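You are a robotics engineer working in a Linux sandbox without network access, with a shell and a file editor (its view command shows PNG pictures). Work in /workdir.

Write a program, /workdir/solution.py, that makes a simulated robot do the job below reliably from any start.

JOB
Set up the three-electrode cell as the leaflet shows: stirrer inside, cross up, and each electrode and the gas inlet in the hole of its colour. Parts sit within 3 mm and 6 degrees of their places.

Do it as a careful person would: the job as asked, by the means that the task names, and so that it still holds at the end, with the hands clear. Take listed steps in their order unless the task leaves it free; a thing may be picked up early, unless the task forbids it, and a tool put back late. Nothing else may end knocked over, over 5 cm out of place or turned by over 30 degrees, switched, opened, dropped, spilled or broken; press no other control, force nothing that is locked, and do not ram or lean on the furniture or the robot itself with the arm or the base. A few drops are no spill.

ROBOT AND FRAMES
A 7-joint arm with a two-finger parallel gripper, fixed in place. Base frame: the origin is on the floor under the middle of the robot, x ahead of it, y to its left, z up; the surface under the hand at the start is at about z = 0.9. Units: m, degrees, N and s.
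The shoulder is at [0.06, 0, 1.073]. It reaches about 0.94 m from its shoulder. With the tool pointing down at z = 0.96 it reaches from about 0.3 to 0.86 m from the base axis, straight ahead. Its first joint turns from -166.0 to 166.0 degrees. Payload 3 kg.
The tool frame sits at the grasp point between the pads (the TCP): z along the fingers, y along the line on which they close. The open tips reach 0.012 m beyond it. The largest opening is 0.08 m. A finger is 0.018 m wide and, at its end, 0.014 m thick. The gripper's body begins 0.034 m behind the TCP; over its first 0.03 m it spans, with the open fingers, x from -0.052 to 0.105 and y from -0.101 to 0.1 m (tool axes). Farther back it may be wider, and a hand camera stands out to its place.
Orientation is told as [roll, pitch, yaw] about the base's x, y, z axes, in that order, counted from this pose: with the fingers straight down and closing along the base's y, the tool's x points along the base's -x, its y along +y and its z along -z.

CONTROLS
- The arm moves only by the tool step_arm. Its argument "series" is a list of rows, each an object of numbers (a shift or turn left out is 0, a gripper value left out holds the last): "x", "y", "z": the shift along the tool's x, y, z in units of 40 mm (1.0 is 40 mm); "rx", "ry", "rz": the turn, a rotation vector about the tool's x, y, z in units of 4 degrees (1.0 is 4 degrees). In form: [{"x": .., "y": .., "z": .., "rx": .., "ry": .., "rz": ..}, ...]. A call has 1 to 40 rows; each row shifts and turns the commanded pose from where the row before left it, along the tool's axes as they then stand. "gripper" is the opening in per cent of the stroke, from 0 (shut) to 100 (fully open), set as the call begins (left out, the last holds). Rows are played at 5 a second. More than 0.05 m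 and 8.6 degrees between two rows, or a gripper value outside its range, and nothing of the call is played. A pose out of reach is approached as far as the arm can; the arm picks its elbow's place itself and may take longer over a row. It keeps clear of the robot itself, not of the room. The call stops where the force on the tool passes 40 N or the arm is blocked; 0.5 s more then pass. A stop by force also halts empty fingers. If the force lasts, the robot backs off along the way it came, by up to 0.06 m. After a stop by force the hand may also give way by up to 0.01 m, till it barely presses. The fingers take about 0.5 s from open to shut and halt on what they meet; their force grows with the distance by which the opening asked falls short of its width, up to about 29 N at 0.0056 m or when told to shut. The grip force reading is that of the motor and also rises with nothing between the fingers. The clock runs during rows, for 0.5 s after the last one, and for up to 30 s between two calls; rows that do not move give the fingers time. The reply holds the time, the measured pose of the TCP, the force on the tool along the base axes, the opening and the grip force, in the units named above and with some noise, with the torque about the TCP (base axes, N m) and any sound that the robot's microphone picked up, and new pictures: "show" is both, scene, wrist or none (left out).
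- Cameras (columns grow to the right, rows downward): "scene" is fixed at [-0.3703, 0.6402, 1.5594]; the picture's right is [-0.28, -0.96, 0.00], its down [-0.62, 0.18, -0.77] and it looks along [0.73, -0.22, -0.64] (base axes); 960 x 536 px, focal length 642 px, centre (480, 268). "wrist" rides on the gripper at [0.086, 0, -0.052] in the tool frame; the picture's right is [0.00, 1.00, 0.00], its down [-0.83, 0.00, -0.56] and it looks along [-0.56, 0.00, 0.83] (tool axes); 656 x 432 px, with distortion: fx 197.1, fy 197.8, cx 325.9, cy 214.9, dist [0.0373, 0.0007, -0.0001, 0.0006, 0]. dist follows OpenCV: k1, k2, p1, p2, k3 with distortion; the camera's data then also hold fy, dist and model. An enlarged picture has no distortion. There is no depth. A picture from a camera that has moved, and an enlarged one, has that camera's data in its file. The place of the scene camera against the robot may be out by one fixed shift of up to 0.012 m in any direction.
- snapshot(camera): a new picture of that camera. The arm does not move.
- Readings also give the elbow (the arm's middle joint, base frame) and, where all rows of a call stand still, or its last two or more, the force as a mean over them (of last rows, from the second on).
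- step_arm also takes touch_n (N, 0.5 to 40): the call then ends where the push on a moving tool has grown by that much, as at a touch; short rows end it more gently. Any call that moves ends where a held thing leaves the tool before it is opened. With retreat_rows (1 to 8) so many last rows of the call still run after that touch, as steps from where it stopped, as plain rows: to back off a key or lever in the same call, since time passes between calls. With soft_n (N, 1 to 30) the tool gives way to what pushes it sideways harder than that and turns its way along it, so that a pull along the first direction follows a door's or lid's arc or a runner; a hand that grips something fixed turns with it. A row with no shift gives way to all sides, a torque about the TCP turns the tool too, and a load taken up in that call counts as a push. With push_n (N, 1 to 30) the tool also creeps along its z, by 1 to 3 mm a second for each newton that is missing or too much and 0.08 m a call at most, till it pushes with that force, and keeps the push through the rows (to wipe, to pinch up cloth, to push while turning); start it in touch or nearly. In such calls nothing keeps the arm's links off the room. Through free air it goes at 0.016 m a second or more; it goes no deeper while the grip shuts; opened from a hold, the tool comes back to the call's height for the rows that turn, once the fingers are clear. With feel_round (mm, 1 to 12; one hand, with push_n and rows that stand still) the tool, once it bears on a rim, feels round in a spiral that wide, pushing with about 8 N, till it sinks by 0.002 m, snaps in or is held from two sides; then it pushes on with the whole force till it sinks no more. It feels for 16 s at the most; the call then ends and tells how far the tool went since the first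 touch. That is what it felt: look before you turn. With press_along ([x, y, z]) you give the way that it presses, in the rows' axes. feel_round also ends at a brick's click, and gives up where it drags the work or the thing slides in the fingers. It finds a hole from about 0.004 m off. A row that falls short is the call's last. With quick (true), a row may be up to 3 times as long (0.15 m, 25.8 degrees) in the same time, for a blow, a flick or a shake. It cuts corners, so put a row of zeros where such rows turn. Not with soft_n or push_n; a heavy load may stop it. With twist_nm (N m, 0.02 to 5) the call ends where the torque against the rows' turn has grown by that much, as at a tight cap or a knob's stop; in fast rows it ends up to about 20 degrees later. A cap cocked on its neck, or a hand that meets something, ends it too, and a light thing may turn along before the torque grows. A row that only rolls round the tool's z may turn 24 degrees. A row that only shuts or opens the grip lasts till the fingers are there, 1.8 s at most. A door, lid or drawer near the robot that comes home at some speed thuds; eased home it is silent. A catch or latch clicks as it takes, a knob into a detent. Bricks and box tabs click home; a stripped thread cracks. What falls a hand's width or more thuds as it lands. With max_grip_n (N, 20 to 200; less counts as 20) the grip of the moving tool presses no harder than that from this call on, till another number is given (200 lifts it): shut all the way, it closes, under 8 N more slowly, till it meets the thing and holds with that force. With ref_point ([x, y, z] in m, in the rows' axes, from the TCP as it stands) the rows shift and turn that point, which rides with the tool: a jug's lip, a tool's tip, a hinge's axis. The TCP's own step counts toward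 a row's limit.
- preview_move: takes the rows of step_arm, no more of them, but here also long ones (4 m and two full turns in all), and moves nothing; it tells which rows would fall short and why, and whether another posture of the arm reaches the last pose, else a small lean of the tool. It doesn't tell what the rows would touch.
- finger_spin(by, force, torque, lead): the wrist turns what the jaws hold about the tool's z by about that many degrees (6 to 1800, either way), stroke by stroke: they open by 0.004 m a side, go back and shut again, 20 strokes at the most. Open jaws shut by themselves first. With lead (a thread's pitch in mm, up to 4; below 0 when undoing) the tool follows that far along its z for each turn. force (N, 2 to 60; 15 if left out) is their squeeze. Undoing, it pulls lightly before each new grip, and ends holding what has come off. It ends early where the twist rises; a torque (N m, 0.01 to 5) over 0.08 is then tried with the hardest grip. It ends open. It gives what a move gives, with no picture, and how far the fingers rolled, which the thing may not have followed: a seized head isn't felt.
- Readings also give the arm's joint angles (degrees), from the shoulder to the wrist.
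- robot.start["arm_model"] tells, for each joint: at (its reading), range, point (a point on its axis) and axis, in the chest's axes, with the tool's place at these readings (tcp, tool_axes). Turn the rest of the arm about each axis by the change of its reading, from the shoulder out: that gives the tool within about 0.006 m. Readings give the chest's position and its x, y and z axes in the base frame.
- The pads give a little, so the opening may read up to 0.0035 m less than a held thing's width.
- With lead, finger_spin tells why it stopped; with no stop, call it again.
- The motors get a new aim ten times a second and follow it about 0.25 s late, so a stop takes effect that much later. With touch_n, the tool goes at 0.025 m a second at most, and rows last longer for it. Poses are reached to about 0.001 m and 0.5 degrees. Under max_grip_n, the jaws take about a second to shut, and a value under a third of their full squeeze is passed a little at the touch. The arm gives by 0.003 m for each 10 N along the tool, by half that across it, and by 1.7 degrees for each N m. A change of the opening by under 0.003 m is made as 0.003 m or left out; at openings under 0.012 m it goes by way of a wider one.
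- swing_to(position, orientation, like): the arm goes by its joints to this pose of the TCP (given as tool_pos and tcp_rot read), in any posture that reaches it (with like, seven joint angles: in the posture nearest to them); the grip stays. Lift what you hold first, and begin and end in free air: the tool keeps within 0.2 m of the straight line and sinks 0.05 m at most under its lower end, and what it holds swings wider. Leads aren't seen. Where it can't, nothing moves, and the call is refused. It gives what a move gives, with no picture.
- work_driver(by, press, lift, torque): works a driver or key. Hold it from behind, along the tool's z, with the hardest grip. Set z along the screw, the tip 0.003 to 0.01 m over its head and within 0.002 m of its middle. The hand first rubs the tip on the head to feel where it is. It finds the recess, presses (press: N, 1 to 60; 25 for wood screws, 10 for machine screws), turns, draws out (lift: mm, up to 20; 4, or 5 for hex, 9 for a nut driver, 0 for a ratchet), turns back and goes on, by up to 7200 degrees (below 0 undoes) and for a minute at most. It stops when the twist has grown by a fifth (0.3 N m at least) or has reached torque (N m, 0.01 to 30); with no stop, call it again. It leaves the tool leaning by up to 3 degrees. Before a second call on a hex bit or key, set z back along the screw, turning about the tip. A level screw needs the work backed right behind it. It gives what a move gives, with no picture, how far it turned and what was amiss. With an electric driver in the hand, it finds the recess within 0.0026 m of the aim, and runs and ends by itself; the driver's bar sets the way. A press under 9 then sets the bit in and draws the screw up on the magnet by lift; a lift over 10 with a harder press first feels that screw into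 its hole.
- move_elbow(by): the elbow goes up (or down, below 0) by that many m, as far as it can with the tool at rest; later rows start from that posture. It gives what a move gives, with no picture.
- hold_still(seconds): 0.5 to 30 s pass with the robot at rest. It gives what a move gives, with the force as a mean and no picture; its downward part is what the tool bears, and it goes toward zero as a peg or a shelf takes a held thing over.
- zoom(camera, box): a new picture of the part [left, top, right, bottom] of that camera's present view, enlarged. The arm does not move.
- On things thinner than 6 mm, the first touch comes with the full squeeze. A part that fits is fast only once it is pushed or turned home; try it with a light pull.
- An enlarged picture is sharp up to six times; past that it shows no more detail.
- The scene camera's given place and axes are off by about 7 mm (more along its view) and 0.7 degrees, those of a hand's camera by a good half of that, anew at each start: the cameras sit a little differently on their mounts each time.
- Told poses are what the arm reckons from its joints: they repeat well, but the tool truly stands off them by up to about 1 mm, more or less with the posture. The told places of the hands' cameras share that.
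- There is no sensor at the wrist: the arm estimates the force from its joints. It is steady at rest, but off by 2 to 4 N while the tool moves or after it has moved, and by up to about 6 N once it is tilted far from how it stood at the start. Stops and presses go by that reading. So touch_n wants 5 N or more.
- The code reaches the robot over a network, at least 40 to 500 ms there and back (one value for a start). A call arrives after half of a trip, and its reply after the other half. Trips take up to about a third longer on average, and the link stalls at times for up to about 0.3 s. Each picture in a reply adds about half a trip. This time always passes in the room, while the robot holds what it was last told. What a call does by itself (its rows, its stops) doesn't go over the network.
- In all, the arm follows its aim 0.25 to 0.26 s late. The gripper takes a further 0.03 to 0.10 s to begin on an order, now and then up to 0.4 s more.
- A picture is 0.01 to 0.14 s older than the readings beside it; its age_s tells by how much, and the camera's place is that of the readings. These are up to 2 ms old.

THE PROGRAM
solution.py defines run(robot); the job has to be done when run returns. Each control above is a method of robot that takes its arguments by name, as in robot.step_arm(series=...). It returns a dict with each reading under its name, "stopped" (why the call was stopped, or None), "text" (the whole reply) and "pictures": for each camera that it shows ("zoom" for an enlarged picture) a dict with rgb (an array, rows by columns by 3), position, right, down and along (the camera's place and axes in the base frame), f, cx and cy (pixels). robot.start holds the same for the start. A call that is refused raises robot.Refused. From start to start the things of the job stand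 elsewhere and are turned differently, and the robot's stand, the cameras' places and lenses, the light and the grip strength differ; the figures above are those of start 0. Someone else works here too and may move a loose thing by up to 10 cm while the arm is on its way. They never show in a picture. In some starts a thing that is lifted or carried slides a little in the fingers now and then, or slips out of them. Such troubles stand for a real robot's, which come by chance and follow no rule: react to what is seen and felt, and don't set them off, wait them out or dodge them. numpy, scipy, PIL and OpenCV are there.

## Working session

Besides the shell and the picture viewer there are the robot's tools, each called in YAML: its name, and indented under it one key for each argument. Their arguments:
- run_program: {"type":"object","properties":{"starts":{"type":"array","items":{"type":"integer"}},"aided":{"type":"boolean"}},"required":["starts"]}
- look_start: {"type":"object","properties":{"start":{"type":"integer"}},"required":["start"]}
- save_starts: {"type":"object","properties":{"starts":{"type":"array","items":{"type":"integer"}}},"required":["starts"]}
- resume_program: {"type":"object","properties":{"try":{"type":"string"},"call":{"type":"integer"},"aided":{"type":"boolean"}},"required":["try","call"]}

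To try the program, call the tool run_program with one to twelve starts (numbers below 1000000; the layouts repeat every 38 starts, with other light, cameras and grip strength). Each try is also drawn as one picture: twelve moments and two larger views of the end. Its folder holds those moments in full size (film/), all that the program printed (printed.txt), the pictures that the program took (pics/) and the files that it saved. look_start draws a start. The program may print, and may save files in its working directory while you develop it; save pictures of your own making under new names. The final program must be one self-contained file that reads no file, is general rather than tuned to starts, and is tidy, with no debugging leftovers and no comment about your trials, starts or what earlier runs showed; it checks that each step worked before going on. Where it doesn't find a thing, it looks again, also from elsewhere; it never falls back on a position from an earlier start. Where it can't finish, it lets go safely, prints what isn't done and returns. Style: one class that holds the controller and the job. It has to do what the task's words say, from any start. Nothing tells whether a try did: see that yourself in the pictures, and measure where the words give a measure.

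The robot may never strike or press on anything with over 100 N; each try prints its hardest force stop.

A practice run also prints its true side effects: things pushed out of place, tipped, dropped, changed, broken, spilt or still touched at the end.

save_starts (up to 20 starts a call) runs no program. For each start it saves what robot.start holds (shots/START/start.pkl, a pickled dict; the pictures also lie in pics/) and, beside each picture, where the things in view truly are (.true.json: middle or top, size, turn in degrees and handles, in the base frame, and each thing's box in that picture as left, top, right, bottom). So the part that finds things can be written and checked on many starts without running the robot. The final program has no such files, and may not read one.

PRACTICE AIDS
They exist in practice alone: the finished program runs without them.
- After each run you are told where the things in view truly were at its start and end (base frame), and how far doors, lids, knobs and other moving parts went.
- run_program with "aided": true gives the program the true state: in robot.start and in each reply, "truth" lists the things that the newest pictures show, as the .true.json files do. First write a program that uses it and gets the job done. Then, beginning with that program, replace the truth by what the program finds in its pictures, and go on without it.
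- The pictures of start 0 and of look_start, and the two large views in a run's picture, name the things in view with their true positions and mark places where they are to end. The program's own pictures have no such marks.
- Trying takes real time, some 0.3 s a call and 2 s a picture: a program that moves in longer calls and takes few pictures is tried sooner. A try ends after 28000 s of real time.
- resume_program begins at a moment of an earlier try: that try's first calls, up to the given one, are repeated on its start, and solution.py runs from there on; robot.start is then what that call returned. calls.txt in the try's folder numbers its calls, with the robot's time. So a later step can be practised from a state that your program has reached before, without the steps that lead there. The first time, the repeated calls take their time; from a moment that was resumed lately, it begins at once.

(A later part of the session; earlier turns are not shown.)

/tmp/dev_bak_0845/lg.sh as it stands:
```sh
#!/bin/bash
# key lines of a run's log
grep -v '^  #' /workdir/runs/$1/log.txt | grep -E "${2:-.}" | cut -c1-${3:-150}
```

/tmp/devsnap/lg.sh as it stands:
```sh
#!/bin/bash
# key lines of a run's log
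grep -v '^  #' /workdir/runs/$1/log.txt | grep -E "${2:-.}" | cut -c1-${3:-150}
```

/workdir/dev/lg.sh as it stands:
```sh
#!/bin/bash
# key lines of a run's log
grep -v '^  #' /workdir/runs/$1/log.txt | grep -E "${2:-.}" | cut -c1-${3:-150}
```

```bash
cd /workdir; ls; ls dev; cat dev/mk.sh; wc -l dev/*.py; dev/lg.sh 079_start637 | head -150
```

```text
dev
pics
runs
shots
solution.py
start0
a_head.py
b_init.py
base.py
bundle.py
c_see.py
chk.py
core.py
cross.py
d_move.py
e1.py
e2.py
e3.py
e4.py
e5.py
e6.py
e7.py
e_job.py
ed.py
h1.py
lg.sh
m1.py
m2.py
m3.py
m4.py
m5.py
meas.py
mk.sh
mkresume.py
mont.py
off.py
old
ov.py
p1.pkl
p2.pkl
p5.pkl
peek.py
plan.py
raw.py
seg.sh
strip.py
t1.py
t2.py
t3.py
t4.py
t5.py
t6.py
t7.py
x1.py
x10.py
x11.py
x12.py
x13.py
x14.py
x15.py
x16.py
x2.py
x3.py
x4.py
x6.py
x7.py
x8.py
x9.py
z_debug.py
zm.sh
#!/bin/bash
cd /workdir/dev; cat a_head.py b_init.py d_move.py c_see.py e_job.py > core.py
if [ "$1" = final ]; then cp core.py ../solution.py; else cat core.py z_debug.py $1 > ../solution.py; fi
python3 -m pyflakes core.py 2>/dev/null; python3 -c "import ast;ast.parse(open('/workdir/solution.py').read())"; wc -l core.py
   181 dev/a_head.py
    29 dev/b_init.py
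    60 dev/base.py
    67 dev/bundle.py
   472 dev/c_see.py
     7 dev/chk.py
  1576 dev/core.py
    17 dev/cross.py
   199 dev/d_move.py
    37 dev/e1.py
    29 dev/e2.py
    21 dev/e3.py
    23 dev/e4.py
    17 dev/e5.py
     9 dev/e6.py
    17 dev/e7.py
   695 dev/e_job.py
     9 dev/ed.py
    21 dev/h1.py
    26 dev/m1.py
    41 dev/m2.py
    18 dev/m3.py
    14 dev/m4.py
    34 dev/m5.py
    59 dev/meas.py
    20 dev/mkresume.py
    16 dev/mont.py
    27 dev/off.py
     8 dev/ov.py
     7 dev/peek.py
    11 dev/plan.py
    13 dev/raw.py
    10 dev/strip.py
    13 dev/t1.py
    22 dev/t2.py
    14 dev/t3.py
    23 dev/t4.py
    26 dev/t5.py
     4 dev/t6.py
    13 dev/t7.py
    26 dev/x1.py
    20 dev/x10.py
    20 dev/x11.py
    40 dev/x12.py
    13 dev/x13.py
    19 dev/x14.py
    12 dev/x15.py
     5 dev/x16.py
    10 dev/x2.py
    28 dev/x3.py
    32 dev/x4.py
    22 dev/x6.py
    14 dev/x7.py
    14 dev/x8.py
     6 dev/x9.py
    98 dev/z_debug.py
  4284 total
===== green
spot stand [2, 3, 4, 5] 4 ERR -0.1 1.3 0.2 a-0.1 lean 0.0/0
spot green [3, 5] 200 ERR -3.9 6.3 -35.8 lean 90.0/86
spot green [8] 11 ERR -4.2 6.1 -35.8 lean 90.0/86
grip green r 763 roll 16 slant 90 80 False room 6.6
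spot green [10] 11 ERR -4.9 6.7 -35.8 lean 90.0/86
fit lying green [8, 10] share 0.91 moved [ 0.5  0.6 -1.4] ERR -4.1 5.7 -35.7 lean 86.6/86
PRINT draw green [ 37. -87.] 0.0 slant 3
===== green
spot stand [18, 19, 20, 21] 4 ERR 0.0 0.9 0.2 a-0.1 lean 0.0/0
spot green [18, 19, 20, 21] 14 ERR -4.0 6.4 -35.7 lean 86.6/87
spot green [24] 11 ERR -4.5 5.5 -35.0 lean 90.0/87
grip green r 748 roll 0 slant 90 80 False room 7.3
spot green [26] 11 ERR -4.3 5.0 -35.0 lean 90.0/87
fit lying green [24, 26] share 0.95 moved [ 1.2  2.6 -3.7] ERR -3.1 8.7 -39.8 lean 80.9/87
grip green r 759 roll 185 slant 81 80 False room 5.7
PRINT draw green [-53.4  13.1] 0.0 slant 0
===== green
spot stand [36, 37, 38, 39] 4 ERR 0.1 1.0 0.2 a-0.0 lean 0.0/0
spot green [36, 37, 38, 39] 24 ERR -1.5 8.1 -38.9 lean 90.0/88
spot green [42] 11 ERR -1.5 8.3 -38.9 lean 90.0/88
spot green [44] 11 ERR -0.9 6.9 -38.9 lean 90.0/88
fit lying green [42, 44] share 0.86 moved [ 1.4  0.3 -2.5] ERR -1.5 7.0 -38.0 lean 85.1/88
grip green r 738 roll -2 slant 85 80 False room 1.9
PRINT draw green [ 52.9 -78.9] 0.0 slant 0
===== green
spot stand [53, 54, 55, 56] 4 ERR 0.8 1.0 0.2 a-0.3 lean 0.0/0
spot green [53, 54, 55, 56] 24 ERR -0.4 7.9 -40.0 lean 85.1/90
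spot green [59] 11 ERR -1.9 6.5 -39.0 lean 90.0/90
grip green r 738 roll 4 slant 90 80 False room 2.5
spot green [61] 11 ERR -1.9 6.4 -39.0 lean 90.0/90
fit lying green [59, 61] share 0.94 moved [ 0.1  0.  -0.2] ERR -1.8 6.6 -39.2 lean 89.4/90
PRINT draw green [ 19.2 -51.6] 0.0 slant 1
===== green
spot stand [70, 71, 72, 73] 4 ERR 0.2 0.4 0.2 a-0.2 lean 0.0/0
spot green [70, 71, 72, 73] 4 ERR None
spot green [71, 73] 190 ERR -1.8 6.9 -38.8 lean 90.0/90
spot green [76] 11 ERR -1.5 6.2 -38.8 lean 90.0/90
grip green r 741 roll 13 slant 90 80 False room 5.4
spot green [78] 11 ERR -1.7 5.7 -38.8 lean 90.0/90
fit lying green [76, 78] share 0.77 moved [-0.1  0.1  0.5] ERR -1.8 6.1 -38.7 lean 91.7/90
PRINT draw green [ 19.  -51.6] 0.0 slant 2
===== green
spot stand [87, 88, 89, 90] 4 ERR -0.2 1.0 0.2 a-0.1 lean 0.0/0
spot green [87, 88, 89, 90] 4 ERR None
spot green [88, 90] 192 ERR -2.5 7.1 -38.8 lean 90.0/90
spot green [93] 11 ERR -2.3 6.5 -38.8 lean 90.0/90
grip green r 720 roll 17 slant 90 80 False room 8.5
spot green [95] 11 ERR -2.2 6.6 -38.8 lean 90.0/90
fit lying green [93, 95] share 0.76 moved [-0.   0.  -0.1] ERR -2.2 6.5 -38.8 lean 90.2/90
PRINT draw green [-19.2  51.5] 0.0 slant 0
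===== green
spot stand [104, 105, 106, 107] 4 ERR -0.0 1.5 0.2 a-0.0 lean 0.0/0
spot green [104, 105, 106, 107] 4 ERR None
spot green [105, 107] 202 ERR -2.0 7.5 -38.8 lean 90.0/90
spot green [110] 11 ERR -1.8 6.2 -38.8 lean 90.0/90
grip green r 741 roll 13 slant 90 80 False room 5.5
spot green [112] 11 ERR -2.1 5.8 -38.8 lean 90.0/90
fit lying green [110, 112] share 0.74 moved [-0.  -0.1  0.6] ERR -2.1 5.9 -38.6 lean 91.3/90
PRINT draw green [ 19.6 -51.2] 0.0 slant 1
===== green
spot stand [121, 122, 123, 124] 4 ERR -0.2 1.1 0.2 a-0.2 lean 0.0/0
spot green [121, 122, 123, 124] 4 ERR None
spot green [122, 124] 192 ERR -2.4 7.0 -38.8 lean 90.0/90
spot green [127] 11 ERR -2.5 6.3 -38.8 lean 90.0/90
grip green r 719 roll 13 slant 90 80 False room 5.5
spot green [129] 11 ERR -3.0 5.8 -38.8 lean 90.0/90
fit lying green [127, 129] share 0.65 moved [-0.2 -0.3  1.1] ERR -3.2 5.6 -37.8 lean 92.3/90
PRINT draw green [-18.9  52.1] 0.0 slant 2
===== green
spot stand [138, 139, 140, 141] 4 ERR -0.2 0.6 0.2 a-0.0 lean 0.0/0
spot green [138, 139, 140, 141] 4 ERR None
spot green [139, 141] 191 ERR -3.0 6.6 -38.8 lean 90.0/90
spot green [144] 11 ERR -2.6 6.4 -38.8 lean 90.0/90
grip green r 741 roll 13 slant 90 80 False room 5.5
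spot green [146] 11 ERR -2.6 5.9 -38.8 lean 90.0/90
fit lying green [144, 146] share 0.82 moved [-0.  -0.2  0.5] ERR -2.6 6.2 -39.0 lean 90.6/90
PRINT draw green [ 20.5 -50.8] -0.0 slant 1
===== green
spot stand [155, 156, 157, 158] 4 ERR 0.5 0.9 0.2 a-0.2 lean 0.0/0
spot green [155, 156, 157, 158] 4 ERR None
spot green [156, 158] 190 ERR -1.5 7.2 -38.8 lean 90.0/90
spot green [161] 11 ERR -2.0 6.7 -38.8 lean 90.0/90
grip green r 720 roll 13 slant 90 80 False room 6.1
spot green [163] 11 ERR -2.1 7.1 -38.8 lean 90.0/90
fit lying green [161, 163] share 0.97 moved [ 0.2  0.2 -0.8] ERR -2.0 6.7 -38.9 lean 88.3/90
PRINT draw green [-20.7  50.9] 0.0 slant 2
===== green
spot stand [172, 173, 174, 175] 4 ERR 0.1 0.6 0.2 a-0.2 lean 0.0/0
spot green [172, 173, 174, 175] 4 ERR None
spot green [173, 175] 190 ERR -2.5 6.7 -38.8 lean 90.0/90
spot green [178] 11 ERR -2.5 6.7 -38.8 lean 90.0/90
grip green r 740 roll 13 slant 90 80 False room 6.5
spot green [180] 11 ERR -2.4 6.1 -38.8 lean 90.0/90
fit lying green [178, 180] share 0.83 moved [-0.  -0.6  0.8] ERR -2.3 6.3 -39.0 lean 90.3/90
PRINT draw green [ 19.9 -50.8] 0.0 slant 0
===== green
spot stand [189, 190, 191, 192] 4 ERR -0.5 0.6 0.2 a0.0 lean 0.0/0
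spot green [189, 190, 191, 192] 4 ERR None
spot green [190, 192] 201 ERR -3.0 7.0 -38.8 lean 90.0/90
spot green [195] 11 ERR -2.4 6.6 -38.8 lean 90.0/90
grip green r 720 roll 13 slant 90 80 False room 5.2
spot green [197] 11 ERR -2.5 6.4 -38.8 lean 90.0/90
fit lying green [195, 197] share 0.96 moved [ 0.1  0.1 -0.1] ERR -2.4 6.6 -39.0 lean 90.2/90
PRINT draw green [-20.1  51.2] -0.0 slant 0
===== green
spot stand [206, 207, 208, 209] 4 ERR -0.2 1.0 0.2 a-0.0 lean 0.0/0
spot green [206, 207, 208, 209] 4 ERR None
spot green [207, 209] 190 ERR -2.6 6.9 -38.8 lean 90.0/90
spot green [212] 11 ERR -2.3 6.1 -38.8 lean 90.0/90
grip green r 739 roll 9 slant 90 80 False room 5.3
spot green [214] 11 ERR -1.8 5.9 -38.8 lean 90.0/90
fit lying green [212, 214] share 0.97 moved [ 0.1  0.1 -0.5] ERR -1.6 6.6 -40.0 lean 88.9/90
PRINT draw green [ 19.5 -51.6] 0.0 slant 1
===== green
spot stand [222, 223, 224, 225] 4 ERR 0.1 1.1 0.2 a0.0 lean 0.0/0
spot green [222, 223, 224, 225] 14 ERR -1.5 7.9 -40.0 lean 88.9/90
spot green [228] 11 ERR -1.7 7.2 -40.0 lean 88.9/90
grip green r 740 roll 9 slant 89 80 False room 3.9
spot green [230] 11 ERR -2.1 6.9 -39.8 lean 90.0/90
fit lying green [228, 230] share 0.87 moved [-0.1 -0.   0.6] ERR -2.3 6.8 -39.2 lean 91.5/90
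PRINT draw green [ 21.3 -50.5] -0.0 slant 3
===== green
spot stand [239, 240, 241, 242] 4 ERR -0.7 1.1 0.2 a0.0 lean 0.0/0
spot green [239, 240, 241, 242] 4 ERR None
spot green [240, 242] 190 ERR -3.3 7.0 -38.8 lean 90.0/90
spot green [245] 11 ERR -2.6 6.1 -38.8 lean 90.0/90
grip green r 722 roll 13 slant 90 80 False room 8.5
spot green [247] 11 ERR -2.4 5.8 -38.8 lean 90.0/90
fit lying green [245, 247] share 0.96 moved [ 0.1  0.1 -0.2] ERR -2.3 6.4 -39.6 lean 89.5/90
PRINT draw green [-21.5  50.5] -0.0 slant 1
===== green
spot stand [256, 257, 258, 259] 4 ERR 0.3 0.4 0.2 a-0.2 lean 0.0/0
spot green [256, 257, 258, 259] 4 ERR None
spot green [257, 259] 191 ERR -2.1 7.0 -38.8 lean 90.0/90
spot green [262] 11 ERR -2.0 6.5 -38.8 lean 90.0/90
grip green r 739 roll 9 slant 90 80 False room 5.1
spot green [264] 11 ERR -1.9 6.4 -38.8 lean 90.0/90
fit lying green [262, 264] share 0.97 moved [ 0.1  0.1 -0.3] ERR -1.9 6.7 -39.2 lean 89.9/90
PRINT draw green [ 21.1 -50.9] 0.0 slant 0
PRINT done red cpu 306 t 1143 calls 270
```

```bash
cd /workdir/dev; cat e_job.py
```

```text
    # ------------------------------------------------------------------ looking

    def aimed(self, eye, yaw, pitch):
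        """The tool's pose that puts the camera at eye."""
        tool = frame(eye, yaw) @ frame(turn=(0, pitch, 0)) @ FINGERS_DOWN
        return tool @ frame(-self.mount[:3, 3])

    def go_to_see(self, point, distance, slant=30.0, apart=0.0):
        """Takes the camera to where it sees a point from about this distance and slant; returns whether it can.

        The new place is at least so far apart from the present one.
        """
        azimuth, present = bearing(point - SHOULDER), (self.tool @ self.mount)[:3, 3]
        for further, flatter in ((0, 0), (40, 0), (40, 12), (100, 12), (130, 25), (200, 25)):
            for roll in (0, 45, -45, 90, -85, 135, 180):
                yaw, angle = azimuth + roll, np.radians(slant + flatter)
                ray = heading(yaw) * np.sin(angle) - (0, 0, np.cos(angle))
                eye = point - ray * (distance + further)
                tool = self.aimed(eye, yaw, min(0.0, 36 - slant - flatter))
                if (norm(eye - present) >= apart and self.in_reach(tool) and self.room(tool, self.gap) > 15
                        and self.distances(line(eye, point - 45 * ray, 30), ("glass",)).min() > 5):
                    self.travel(tool)
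                    return True
        return False

    def overlook(self, azimuth, radius, pitch):
        """Takes the camera high over the bench."""
        eye = (SHOULDER + radius * heading(azimuth)) * (1, 1, 0) + (0, 0, self.bench + 430)
        self.travel(self.aimed(eye, azimuth, pitch))

    def find_stand(self):
        """Finds the leaflet and the stand, starting where the scene camera looks; returns the view of them."""
        scene = self.robot.start["pictures"]["scene"]
        eye, ray = 1000 * np.array(scene["position"]), np.array(scene["along"])
        azimuth = bearing(eye + ray * (self.bench - eye[2]) / ray[2] - SHOULDER)
        self.poses.pop("stand", None)
        for aside, radius in itertools.islice(self.lookouts, len(LOOKOUTS)):
            self.overlook(azimuth + aside, radius, -10)
            view, middle = self.picture(), SHOULDER + 650 * heading(azimuth + aside)
            if self.find_leaflet(view, middle):
                stand = self.spot("stand", [view], LEVELS["stand"], middle, 400)
                if stand is not None:
                    self.poses["stand"] = stand
                    return view
        raise RuntimeError("the stand and the leaflet were not found")

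    def vantages(self, point):
        """Poses of the tool that show a point from all round, each moved as little as reach and room ask."""
        azimuth = bearing(point - SHOULDER)
        changes = itertools.product((0, 30, 60, 90, 130, -30, -60), (0, 30, 60), (0, 12, 24, 36, -12, -24))
        changes = sorted(changes, key=lambda change: np.abs(change).sum())
        for roll, pitch, aside, height in ((-60, 15, 0, 180), (0, 0, 90, 170), (0, 0, -90, 170),
                                           (0, -20, 0, 140), (90, 0, 0, 140), (180, 12, 0, 150)):
            for back, up, lean in changes:
                pivot = frame(point - back * heading(azimuth), azimuth) @ frame(turn=(0, -lean, 0))
                tool = pivot @ frame(yaw=roll) @ frame(turn=(0, pitch, 0)) @ frame((0, aside, height + up))
                tool = tool @ FINGERS_DOWN
                ray = apply(inv(tool @ self.mount), point)
                if ray[2] > 0.8 * norm(ray) and self.in_reach(tool) and self.room(tool, self.gap) > 15:
                    yield tool
                    break

    def calibrate(self):
        """Works out how the camera really sits on the hand, from views of the stand all round."""
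        stand, views = self.poses["stand"], []
        for tool in self.vantages(apply(stand, (0, 0, PLATE_TOP))):
            self.travel(tool)
            views.append(self.picture_of(stand, 85, 0, 40))
        if len(views) < 4:
            raise RuntimeError("there is no room to look at the stand")
        fits, ring, plate = [], np.eye(4), frame((0, SOLIDS["stand"][0][3], 0))
        for _ in range(2):
            for quarter, pivot in [(0, ring), *itertools.product((90, 180, 270), (ring, plate))]:
                pose, _, mount = self.fit("stand", stand @ pivot @ frame(yaw=quarter) @ inv(pivot), views,
                                          (8, 8, 0.5, 0, 0, 3), 12, mount_spread=(4, 4, 5, 0.4, 0.4, 0.4))
                fits.append(([self.share(view, "stand", pose, mount, 1.0) for view in views], pose, mount))
            shares, stand, mount = max(fits, key=lambda fit: sum(fit[0]))
        if min(shares) < 0.5 or np.mean(shares) < 0.78:
            raise RuntimeError("the views of the stand do not agree")
        self.poses["stand"], self.mount, self.bench, self.calibrated = stand, mount, stand[2, 3], True

    def survey(self, needed):
        """Brings all poses up to date; looks from more places till the stand and a part are found."""
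        azimuth = bearing(self.poses["stand"][:3, 3] - SHOULDER)
        missing = [name for name in ("stand", *STEPS) if name not in self.done and name != self.held]
        self.overview = []
        for aside, radius, pitch in ((0, 480, 3), (24, 500, 3), (-24, 500, 3), (8, 400, 15)):
            self.overlook(azimuth + aside, radius, pitch)
            views = [self.picture(corner, np.add(corner, 0.4))
                     for corner in itertools.product((0.14, 0.46), (0, 0.28))]
            middle = SHOULDER + 640 * heading(azimuth + aside)
            self.overview += views
            for name in list(missing):
                pose = self.follow(name, views, 12) if name in self.poses else None
                if pose is None:
                    levels = LEVELS[name] if name in self.handled else LEVELS[name][:1]
                    pose = self.spot(name, views, levels, middle, 440)
                if pose is None and name == "stirrer" and name in self.handled:
                    pose = self.spot_speck(views, middle, 440)
                if pose is not None:
                    self.update(name, pose)
                    missing.remove(name)
            self.place_holder()
            self.find_rest(views, middle)
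            self.feet += [pose[:2, 3] for name, pose in self.poses.items() if name not in self.handled]
            if "stand" not in missing and needed not in missing:
                return
        self.phantoms = []
        raise RuntimeError(f"the {TITLES['stand' if 'stand' in missing else needed]} was not found")

    def update(self, name, pose):
        """Takes a new pose for a thing; what sits on the stand goes along with it."""
        if name == "stand":
            for part in self.done:
                self.poses[part] = pose @ inv(self.poses[name]) @ self.poses[part]
        self.poses[name] = pose

    def place_holder(self):
        """The holder stands under the row of electrodes that are still in it."""
        slots = {"blue": -60, "green": -20, "yellow": 20, "red": 60}
        known = [(slot, self.poses[name][:3, 3]) for name, slot in slots.items() if name in self.poses
                 and name not in self.handled]
        if len(known) > 1 or known and "holder" in self.poses:
            (first, start), (_, end) = known[0], known[-1]
            yaw = bearing(end - start if len(known) > 1 else self.poses["holder"][:3, 0])
            self.poses["holder"] = frame((*start[:2], self.bench), yaw) @ frame((-first, 0, 0))

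    def close_view(self, name, pose, margin):
        wide, _, radius, _, _, high = SOLIDS[name][0]
        return self.picture_of(pose, 1.3 * wide + radius + margin, -18 * (name == self.held), high)

    def recheck(self, name, spread, margin=6.0):
        """Measures anew a thing that is in view from here."""
        view = self.close_view(name, self.poses[name], margin)
        fits = [self.fit(name, self.poses[name], [view], spread, reach) for reach in (3, 8)]
        pose, share, _ = max(fits, key=lambda fit: fit[1])
        if share < 0.27:
            raise RuntimeError(f"the {TITLES[name]} is not where it was")
        self.update(name, pose)

    # ------------------------------------------------------------------ choosing grips

    def place_of(self, name):
        """Where a part belongs."""
        if name in HOLES:
            return self.poses["lid"] @ frame((*HOLES[name], LID_TOP))
        height = {"glass": 0, "stirrer": GLASS_FLOOR, "lid": LID_SEAT - PLATE_TOP}[name]
        return self.poses["stand"] @ frame((0, 0, PLATE_TOP + height))

    def placings(self, name, in_hand, places):
        """Those of the places that the hand can bring a part to, as (merit, place), the best first.

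        A grip that is still to be made has to leave more room than one that has been made.
        """
        options, known = [], self.poses.pop(name, None)
        near = ("lid", "holder") if name in HOLES else ("glass",) * (name == "stirrer")
        for place in places:
            tool = place @ inv(in_hand)
            if self.in_reach(tool) and self.in_reach(shifted(tool, (0, 0, GRIPS[name][4] + 22))):
                room = self.room(tool, GRIPS[name][3], near)
                if room > (0.5 if in_hand is self.in_hand else 2.0):
                    options.append((min(room, 15) - abs(self.roll(tool) - 20) / 400, place))
        if known is not None:
            self.poses[name] = known
        return sorted(options, key=lambda option: -option[0])

    def seatings(self, name, in_hand):
        """The placings that bring a part to where it belongs; the stirrer is let go above its place."""
        if 180 - lean_of(in_hand) > SLANTS[name][1]:
            return []
        place = shifted(self.place_of(name), (0, 0, STIRRER_FALL * (name == "stirrer")))
        yaws = range(0, 360, {"stirrer": 90, "lid": 360}.get(name, 5))
        return self.placings(name, in_hand, [place @ frame(yaw=yaw) for yaw in yaws])

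    def floor_under(self, name, pose):
        if name == "stirrer":
            return middle_of(name, pose)[2] - half_height(name, pose)
        return max(apply(pose, self.thing_points(name))[:, 2].min(), self.bench)

    def grips(self, name, pose, slant):
        """The grips at a slant to the part's axis that there is room for, as (merit, grip, opening).

        A grip is the tool's pose in the part's frame.
        """
        tips, width, opening, _, entry = GRIPS[name]
        lying, leaning, tumbled = is_lying(pose), is_leaning(name, pose), is_tumbled(name, pose)
        yaws = (0, 180) if lying else range(0, 360, 10)
        if name == "stirrer":
            tips, opening, yaws = (1.5, 40, yaws) if slant else (tips, opening, range(45, 360, 90))
        if name == "lid":
            yaws = [yaw for yaw in range(0, 360, 5) if 44 < yaw % 180 < 136]
        if leaning:
            yaws = [yaw for yaw in range(0, 360, 5) if abs(pose[2, :3] @ heading(yaw + 90)) < 0.06]
        floor = self.floor_under(name, pose) if lying or tumbled else self.bench + LID_REST_TOP * leaning
        height = 4.5 if tumbled else tips + 9 * abs(heading(slant)).sum()
        asides = (0, 3, -3) if name in HOLES else (0,)
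        for pitch, yaw, aside in itertools.product({slant, -slant}, yaws, asides):
            pads = frame((0, 0, height), yaw) @ frame(turn=(0, pitch, 0))
            tool = pose @ pads @ frame((aside, 0, 3)) @ FINGERS_DOWN
            lowest = apply(tool, [(-9, 0, 12), (9, 0, 12)])[:, 2].min()
            tool = shifted(tool, (0, 0, max(floor + 1.5 - lowest, 0)))
            way = [tool @ frame((0, 0, -back)) for back in (0, 25, HOVER)]
            lifted = shifted(tool, (0, 0, entry + 25 if name in HOLES and not lying else 15))
            if tool[2, 2] < -0.5 and all(self.in_reach(stop) for stop in (*way, lifted)):
                near = (name, "holder") if name in HOLES and not lying else (name,)
                room = min(self.room(stop, opening, near) for stop in way)
                sweep = np.concatenate([self.hand_points(opening), self.hand_points(width)])
                if room > 2.5 and self.off_rest(apply(tool, sweep)) > 2:
                    yield min(room, 20) - abs(self.roll(tool) - 10) / 60 - abs(aside) / 3, inv(pose) @ tool, opening

    def choose_grip(self, name, pose):
        """The best grip and its opening, and whether the part can go to its place in it; or None."""
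        fallback, slants = None, [slant for slant in (0, 10, 20, 30, 38, 45, 52) if slant <= SLANTS[name][0]]
        if is_tumbled(name, pose):
            slants = round(lean_of(pose)) + np.arange(-45, 30, 5)
        elif is_lying(pose):
            slants = (45, 40, 50, 35, 55, 70, 90, 110)
        for slant in slants:
            options, seatings = [], {}
            for merit, grip, opening in self.grips(name, pose, slant):
                kind = round(grip[2, 0], 1), round(inv(grip)[0, 3]), round(bearing(grip[:3, 1])) * (name == "lid")
                if kind not in seatings:
                    seatings[kind] = self.seatings(name, inv(grip))[:1]
                options.append((bool(seatings[kind]), merit + sum(m for m, _ in seatings[kind]), grip, opening))
            if options:
                direct, _, grip, opening = max(options, key=lambda option: option[:2])
                if direct or name == "stirrer":
                    return grip, opening, direct
                fallback = fallback or (grip, opening, False)
        return fallback

    def choose_touch(self, name, pose, spot, place, gap):
        """How best to set one finger tip down at a spot and take a part along to a place, as a grip; or None."""
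        in_glass = name == "stirrer" and self.is_home(name)
        near = (name, "glass", "stand") if in_glass else (name,)
        ends = [shifted(pose, share * (place - pose)[:3, 3]) for share in (0, 0.25, 0.5, 0.75)] + [place]
        nears = [near if self.distances(spot[None], set(self.poses) - {name})[0] < 2 else ()] + [near] * 6
        best, best_room = None, 0.6
        for slant in (0,) if in_glass else (0, 15, 30, 45, 50, 55):
            for pitch, yaw, side, lead in itertools.product({slant, -slant}, range(0, 360, 4), (1, -1), (-4, 0, 4)):
                tip = np.array([-9 * np.sign(pitch), side * (gap / 2 + 7 + lead), 12])
                grip = inv(pose) @ frame(spot, yaw) @ frame(turn=(0, pitch, 0)) @ FINGERS_DOWN @ frame(-tip)
                way = [end @ grip for end in ends] + [end @ grip @ frame((0, 0, -HOVER)) for end in (pose, place)]
                rooms = (self.room(tool, gap, skip) if self.in_reach(tool) else 0 for tool, skip in zip(way, nears))
                rooms = list(itertools.takewhile(lambda room: room > 1, rooms))
                if len(rooms) == len(way):
                    if in_glass:
                        finger = apply(inv(place) @ pose @ grip, (self.finger + (0, gap / 2, 0)) * (1, side, 1))
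                        rooms.append(26.4 - norm(finger[:, :2], axis=1).max())
                    if min(*rooms, 15) - abs(lead) / 10 > best_room:
< truncated lines 251-404 >
...   shape = shape_of(name, pose)
        pose = self.fit(shape, pose, views, (3, 3, 3, tilt, tilt, turn), 2)[0]
        if min(self.share(view, shape, pose, self.mount, 0.6) for view in views) < 0.65 * LEAST_SHARE[name]:
            raise RuntimeError(f"two views of the {TITLES[name]} do not agree")
        return pose

    def draw(self, pose, touch, place):
        """Takes a part from its pose to a place with the tip of one finger."""
        goal = pose @ touch
        self.feel(goal, [-48 * goal[:3, 2], (0, 0, 5), (0, 0, -2)], (4, 4, 1))
        if (self.tool - goal)[2, 3] < 2:
            self.glide([place @ inv(pose) @ self.tool], 1.5, touch_n=15.0)
        self.glide([shifted(self.tool, (0, 0, 5)), self.tool @ frame((0, 0, -60))], 8)

    def pinch(self, width, opening):
        """Centres the stirrer and holds it softly, so that it will fall straight.

        Its cross is so low that the fingers may close over it, or on the disc below it. The
        opening then tells which way to shift them.
        """
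        for tries_left in range(4, -1, -1):
            for gap in (width - 1.4, width + 5, width - 1.4):
                self.set_gap(gap)
            if self.squeeze < 12:
                self.set_gap(width - 4.4)
            if abs(self.gap - width) < 0.9 or not tries_left:
                return
            rise = np.sign(self.gap - width)
            self.set_gap(opening)
            self.feel(self.tool, [(0, 0, rise)], [4])

    def pick(self, name, grip, opening):
        """Grips a part and lifts it: the stirrer only just over the lid's rest, as a fall may turn it over."""
        self.set_gap(opening)
        pose = self.poses[name]
        goal = pose @ grip
        self.glide([goal @ frame((0, 0, 15 - HOVER))], 10)
        self.feel(goal, np.outer((-30, -10, 0), goal[:3, 2]), (5, 5, 4))
        if norm((goal - self.tool)[:3, 3]) > 2.5:
            raise RuntimeError(f"the fingers met something before they were round the {TITLES[name]}")
        width = 21.4 if name == "stirrer" and lean_of(grip) < 175 else GRIPS[name][1]
        if name == "stirrer":
            self.pinch(width, opening)
            pose = shifted(pose, (0, 0, (self.tool - goal)[2, 3]))
        else:
            self.set_gap(0)
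        if abs(self.gap - width) > (0.9 if name == "stirrer" else 2.0):
            raise RuntimeError(f"the fingers did not close on the {TITLES[name]} as they should")
        self.held, self.held_width, self.picked_from = name, self.gap, self.poses.pop(name)
        self.in_hand = inv(self.tool) @ pose
        self.in_hand[1, 3], self.sight_error = 0.0, np.eye(4)
        self.sight_error = self.see_in_hand() @ inv(self.in_hand)
        self.sight_error[1, 3] = 0.0
        if name in HOLES and not is_lying(pose):
            self.slots.setdefault(name, frame(pose[:3, 3]))
            self.glide([shifted(self.tool, (0, 0, GRIPS[name][4] + 25))], 8)
        else:
            self.withdraw(13 if name == "stirrer" else 30)

    def see_in_hand(self):
        """The held part's pose in the tool's frame as the camera sees it; it may have sunk and swung."""
        name, pose = self.held, self.tool @ self.sight_error @ self.in_hand
        if name == "stirrer":
            return self.in_hand
        pads = apply(inv(pose) @ self.tool, (0, 0, 3))
        pivot = frame(apply(pose, (0, 0, pads[2])), bearing(self.tool[:3, 1]) - 90)
        shape, spread = name, (2, 0.3, 3, 0.4, 3, 3 * (name == "lid"))
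        if name in HOLES:
            shape, spread = "held " + name, (0, 0.4, 3, 0, 5, 0)
        view = self.close_view(name, pose, 10)
        best, best_share = None, 0.25
        for swung, sunk in itertools.product((0, -15, 15), (0, 4, 8, 12, 16)):
            if best_share < 1:
                guess = pivot @ frame(turn=(0, swung, 0)) @ frame((0, 0, -sunk)) @ inv(pivot) @ pose
                seen, share, _ = self.fit(shape, guess, [view], spread, 3, pivot)
                if share > best_share:
                    best, best_share = seen, share + 0.1
        if best is None:
            raise RuntimeError(f"the {TITLES[name]} is not to be seen in the fingers")
        return inv(self.tool) @ best

    def measure_in_hand(self):
        """Takes account of how the part has moved in the fingers; returns whether it has moved much."""
        seen = inv(self.sight_error) @ self.see_in_hand()
        slid = middle_of(self.held, seen) - middle_of(self.held, self.in_hand)
        swung = norm(turn_of(seen @ inv(self.in_hand))) > (1.5 if self.held == "lid" else 3.0)
        self.in_hand = seen if swung else shifted(self.in_hand, slid if norm(slid[::2]) > 1 else (0, slid[1], 0))
        return swung or norm(slid) > 4

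    def lower(self, place, entry, beyond):
        """Lowers the held part to a place and a little beyond, slowly at its entry; returns whether it touched."""
        goal = place @ inv(self.in_hand)
        self.glide([shifted(goal, (0, 0, entry + 16))], 10)
        lead = apply(self.in_hand, LEADS.get(self.held, (0, 0, 0)))
        return (self.feel(goal, np.outer((entry + 8, entry + 2, entry - 8), (0, 0, 1)), (4, 4, 1.5), lead)
                or self.has_tipped() or self.feel(goal, [(0, 0, -beyond)], [3], lead))

    def has_tipped(self):
        """Whether a held lid has swung in the fingers, as it does when its tab catches on the rod."""
        return self.held == "lid" and lean_of(self.tool @ inv(self.sight_error) @ self.see_in_hand()) > 3

    def miss(self, place):
        return (self.tool @ self.in_hand - place)[:3, 3]

    def bears_on_rim(self, place):
        """Whether the held glass or lid stands level on the rim of its seat."""
        miss = self.miss(place)
        return self.held in ("glass", "lid") and 2 < miss[2] < 16 and norm(miss[:2]) < 4 and not self.has_tipped()

    def insert(self, place):
        """Lowers the held part into its seat, feeling round if it bears on a rim; returns whether it is in."""
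        name, entry = self.held, GRIPS[self.held][4]
        self.lower(place, entry, 0 if name == "stirrer" else 2.5)
        for _ in range(2):
            if not self.bears_on_rim(place):
                break
            self.play([{"z": 0.0}] * 3, push_n=9.0, feel_round=2.5, press_along=(-self.tool[2, :3]).tolist())
            self.feel(shifted(self.tool, (0, 0, -self.miss(place)[2])), [(0, 0, -2.5)], [3])
        if self.miss(place)[2] > 2.5 or norm(self.miss(place)[:2]) > 4:
            self.glide([shifted(self.tool, (0, 0, entry + 22 - self.miss(place)[2]))], 8)
            return False
        return True

    def is_in_glass(self):
        """Whether both finger tips are inside the seated glass; they have to leave it shut, clear of its wall."""
        tips = apply(self.tool, [(0, self.gap / 2, 12), (0, -self.gap / 2, 12)])
        return "glass" in self.done and self.distances(tips, set(self.poses) - {"glass"}).max() == 0

    def let_go(self):
        """Opens the fingers and draws them back from the part."""
        name, self.held = self.held, None
        self.poses[name] = self.tool @ self.in_hand
        self.set_gap(self.gap + GRIPS[name][3] - GRIPS[name][1])
        if self.is_in_glass():
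            self.set_gap(0)
        self.glide([self.tool @ frame((0, 0, -60))], 12)

    def bring(self, find_seatings, base=None):
        """Takes the held part into a seat on a base and lets it go there; returns the seat, or None.

        An electrode's tip that misses its hole is tried to either side across the pads, where its
        place is least sure.
        """
        name = self.held
        nudges = [0, 0, 1.5, -1.5, 3, -3] if name in HOLES else [0] * 4
        for _ in range(9):
            seatings = find_seatings()
            if not seatings or not nudges:
                break
            place = seatings[0][1]
            self.travel(shifted(place, (0, 0, HOVERS.get(name, 68))) @ inv(self.in_hand))
            if base and (self.tool @ self.mount)[2, 2] < -0.55:
                on_base = inv(self.poses[base]) @ place
                self.recheck(base, (1.5, 1.5, 0.3, 0.2, 0.2, 1) if base == "lid" else (1.5, 1.5, 0, 0, 0, 1))
                place = self.poses[base] @ on_base
            across = heading(bearing(self.tool[:3, 1]) + 90)
            if not self.measure_in_hand() and self.insert(shifted(place, nudges.pop(0) * across)):
                self.let_go()
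                return place
        return None

    def put_down(self):
        """Sets the held part down where it can be gripped anew."""
        name = self.held
        if name in self.slots:
            turns = [self.slots[name] @ frame(yaw=yaw) for yaw in range(0, 360, 10)]
            if self.bring(lambda: self.placings(name, self.in_hand, turns)) is not None:
                return
        for place in itertools.islice(self.resting_places(), 3):
            self.travel(shifted(place, (0, 0, 30)) @ inv(self.in_hand))
            if not self.measure_in_hand() and self.lower(place, 4, 7):
                return self.let_go()
        self.set_down_anyhow()

    def look_at_place(self, name):
        """The pose of a part that is at or near its place, as seen from close by."""
        self.poses[name] = place = self.place_of(name)
        top = apply(place, (0, 0, SOLIDS[name][0][5]))
        if not self.go_to_see(top, 170, {"glass": 12, "stirrer": 6}.get(name, 30)):
            raise RuntimeError(f"there is no room to look at the {TITLES[name]}")
        view = self.close_view(name, place, 18)
        if name == "stirrer":
            pose = self.follow(name, [view], 17)
        else:
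            shape = "seated glass" if name == "glass" else name
            pose, share, _ = self.fit(shape, place, [view], (2, 2, 0, 0, 0, 2 * (name == "lid")), 3)
            pose = pose if share > 0.55 and norm((pose - place)[:3, 3]) < 3 else None
        if pose is None:
            del self.poses[name]
            raise RuntimeError(f"the {TITLES[name]} does not sit in its place")
        return pose

    def confirm(self, name):
        """Makes sure that a part sits in its place."""
        pose, place = self.look_at_place(name), self.place_of(name)
        if name == "lid":
            self.poses[name] = pose
        for tries_left in (3, 2, 1, 0) if name == "stirrer" else ():
            pose = pose @ frame(yaw=90 * round(turn_of(inv(pose) @ place)[2] / 90))
            slack = 1.0 if tries_left else 1.5
            if norm((pose - place)[:2, 3]) < 2 * slack and abs(turn_of(inv(pose) @ place)[2]) < 4 * slack:
                break
            if not tries_left:
                raise RuntimeError("the stirrer is not in the middle of the glass")
            touch = self.choose_touch(name, pose, apply(pose, (0, 0, 13)), place, 56)
            if touch is None:
                raise RuntimeError("there is no room to centre the stirrer")
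            self.set_gap(56)
            self.travel(pose @ touch @ frame((0, 0, -60)))
            self.draw(pose, touch, place)
            pose = self.look_at_place(name)
        self.done.append(name)

    def is_home(self, name):
        """Whether a part has been found in its seat, as after a fall."""
        off = (self.poses[name] - self.place_of(name))[:3, 3]
        return name in self.handled and norm(off[:2]) < (20 if name == "stirrer" else 5) and abs(off[2]) < 3

    def install(self, name):
        """Brings a part to its place, or to where it can be gripped better."""
        self.survey(name)
        if not self.held and not self.is_home(name):
            grip, opening, place = self.measure(name)
            self.handled.add(name)
            if place is not None:
                return self.draw(self.poses[name], grip, place)
            self.pick(name, grip, opening)
        base = "lid" if name in HOLES else "stand"
        if self.held and self.bring(lambda: self.seatings(name, self.in_hand), base) is None:
            return self.put_down()
        self.confirm(name)

    def back_off(self):
        """Takes the hand up and away from whatever it is close to."""
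        if self.tool[2, 3] < self.bench + 200:
            if not self.held:
                self.set_gap(0 if self.is_in_glass() else min(max(self.gap + 8, 24), 80))
            self.glide([self.tool @ frame((0, 0, -HOVER))], 12)

    def persist(self, step, finished, tries=TRIES):
        """Repeats a step, whatever goes wrong in it, till it is finished or the tries are used up."""
        for _ in range(tries):
            if finished():
                break
            try:
                self.back_off()
                step()
            except (RuntimeError, LookupError, ValueError, self.robot.Refused) as trouble:
                print(f"Trouble: {trouble}.")

    def get_bearings(self):
        """Swings the arm up and clear of the robot's back, finds the stand and the leaflet, calibrates the camera."""
        self.glide([shifted(self.tool, (0, 0, max(1255 - self.tool[2, 3], 0)))], 40)
        self.glide([frame(SHOULDER, -bearing(self.tool[:3, 3] - SHOULDER) / 3) @ shifted(self.tool, -SHOULDER)], 40)
        view = self.find_stand()
        self.calibrate()
        self.find_leaflet(view, self.poses["leaflet"][:3, 3])

    def set_down_anyhow(self):
        """Lowers the held part as it hangs onto a bare spot and lets it go."""
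        name, spot = self.held, self.free_spots()[0]
        pose = self.tool @ self.in_hand
        foot = np.array([*pose[:2, 3], apply(pose, self.thing_points(name))[:, 2].min()])
        self.travel(shifted(self.tool, spot - foot + (0, 0, 30)))
        self.feel(self.tool, [(0, 0, -45)], [3])
        self.let_go()

    def do_steps(self, names):
        """Installs each part whose base is in place, and ends each step with an empty hand."""
        for name in names:
            if STEPS[name] in ("stand", *self.done):
                self.persist(lambda: self.install(name), lambda: name in self.done)
                self.persist(self.put_down, lambda: not self.held, 1)
                self.persist(self.set_down_anyhow, lambda: not self.held, 2)

    def run(self):
        """Does the whole job, looks at the electrodes once more and takes the hand clear."""
        self.persist(self.get_bearings, lambda: self.calibrated, 8)
        if self.calibrated:
            self.do_steps(STEPS)
            for name in [name for name in HOLES if name in self.done]:
                self.done.remove(name)
                self.persist(lambda: self.confirm(name), lambda: name in self.done, 1)
                self.do_steps([name])
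            azimuth = bearing(self.poses["stand"][:3, 3] - SHOULDER)
            self.persist(lambda: self.overlook(azimuth, 480, 3), lambda: self.tool[2, 3] > self.bench + 330, 3)
        left = [TITLES[name] for name in STEPS if name not in self.done]
        print(f"Not in place: {', '.join(left)}." if left else "The cell is set up.")


def run(robot):
    CellBuilder(robot).run()
```

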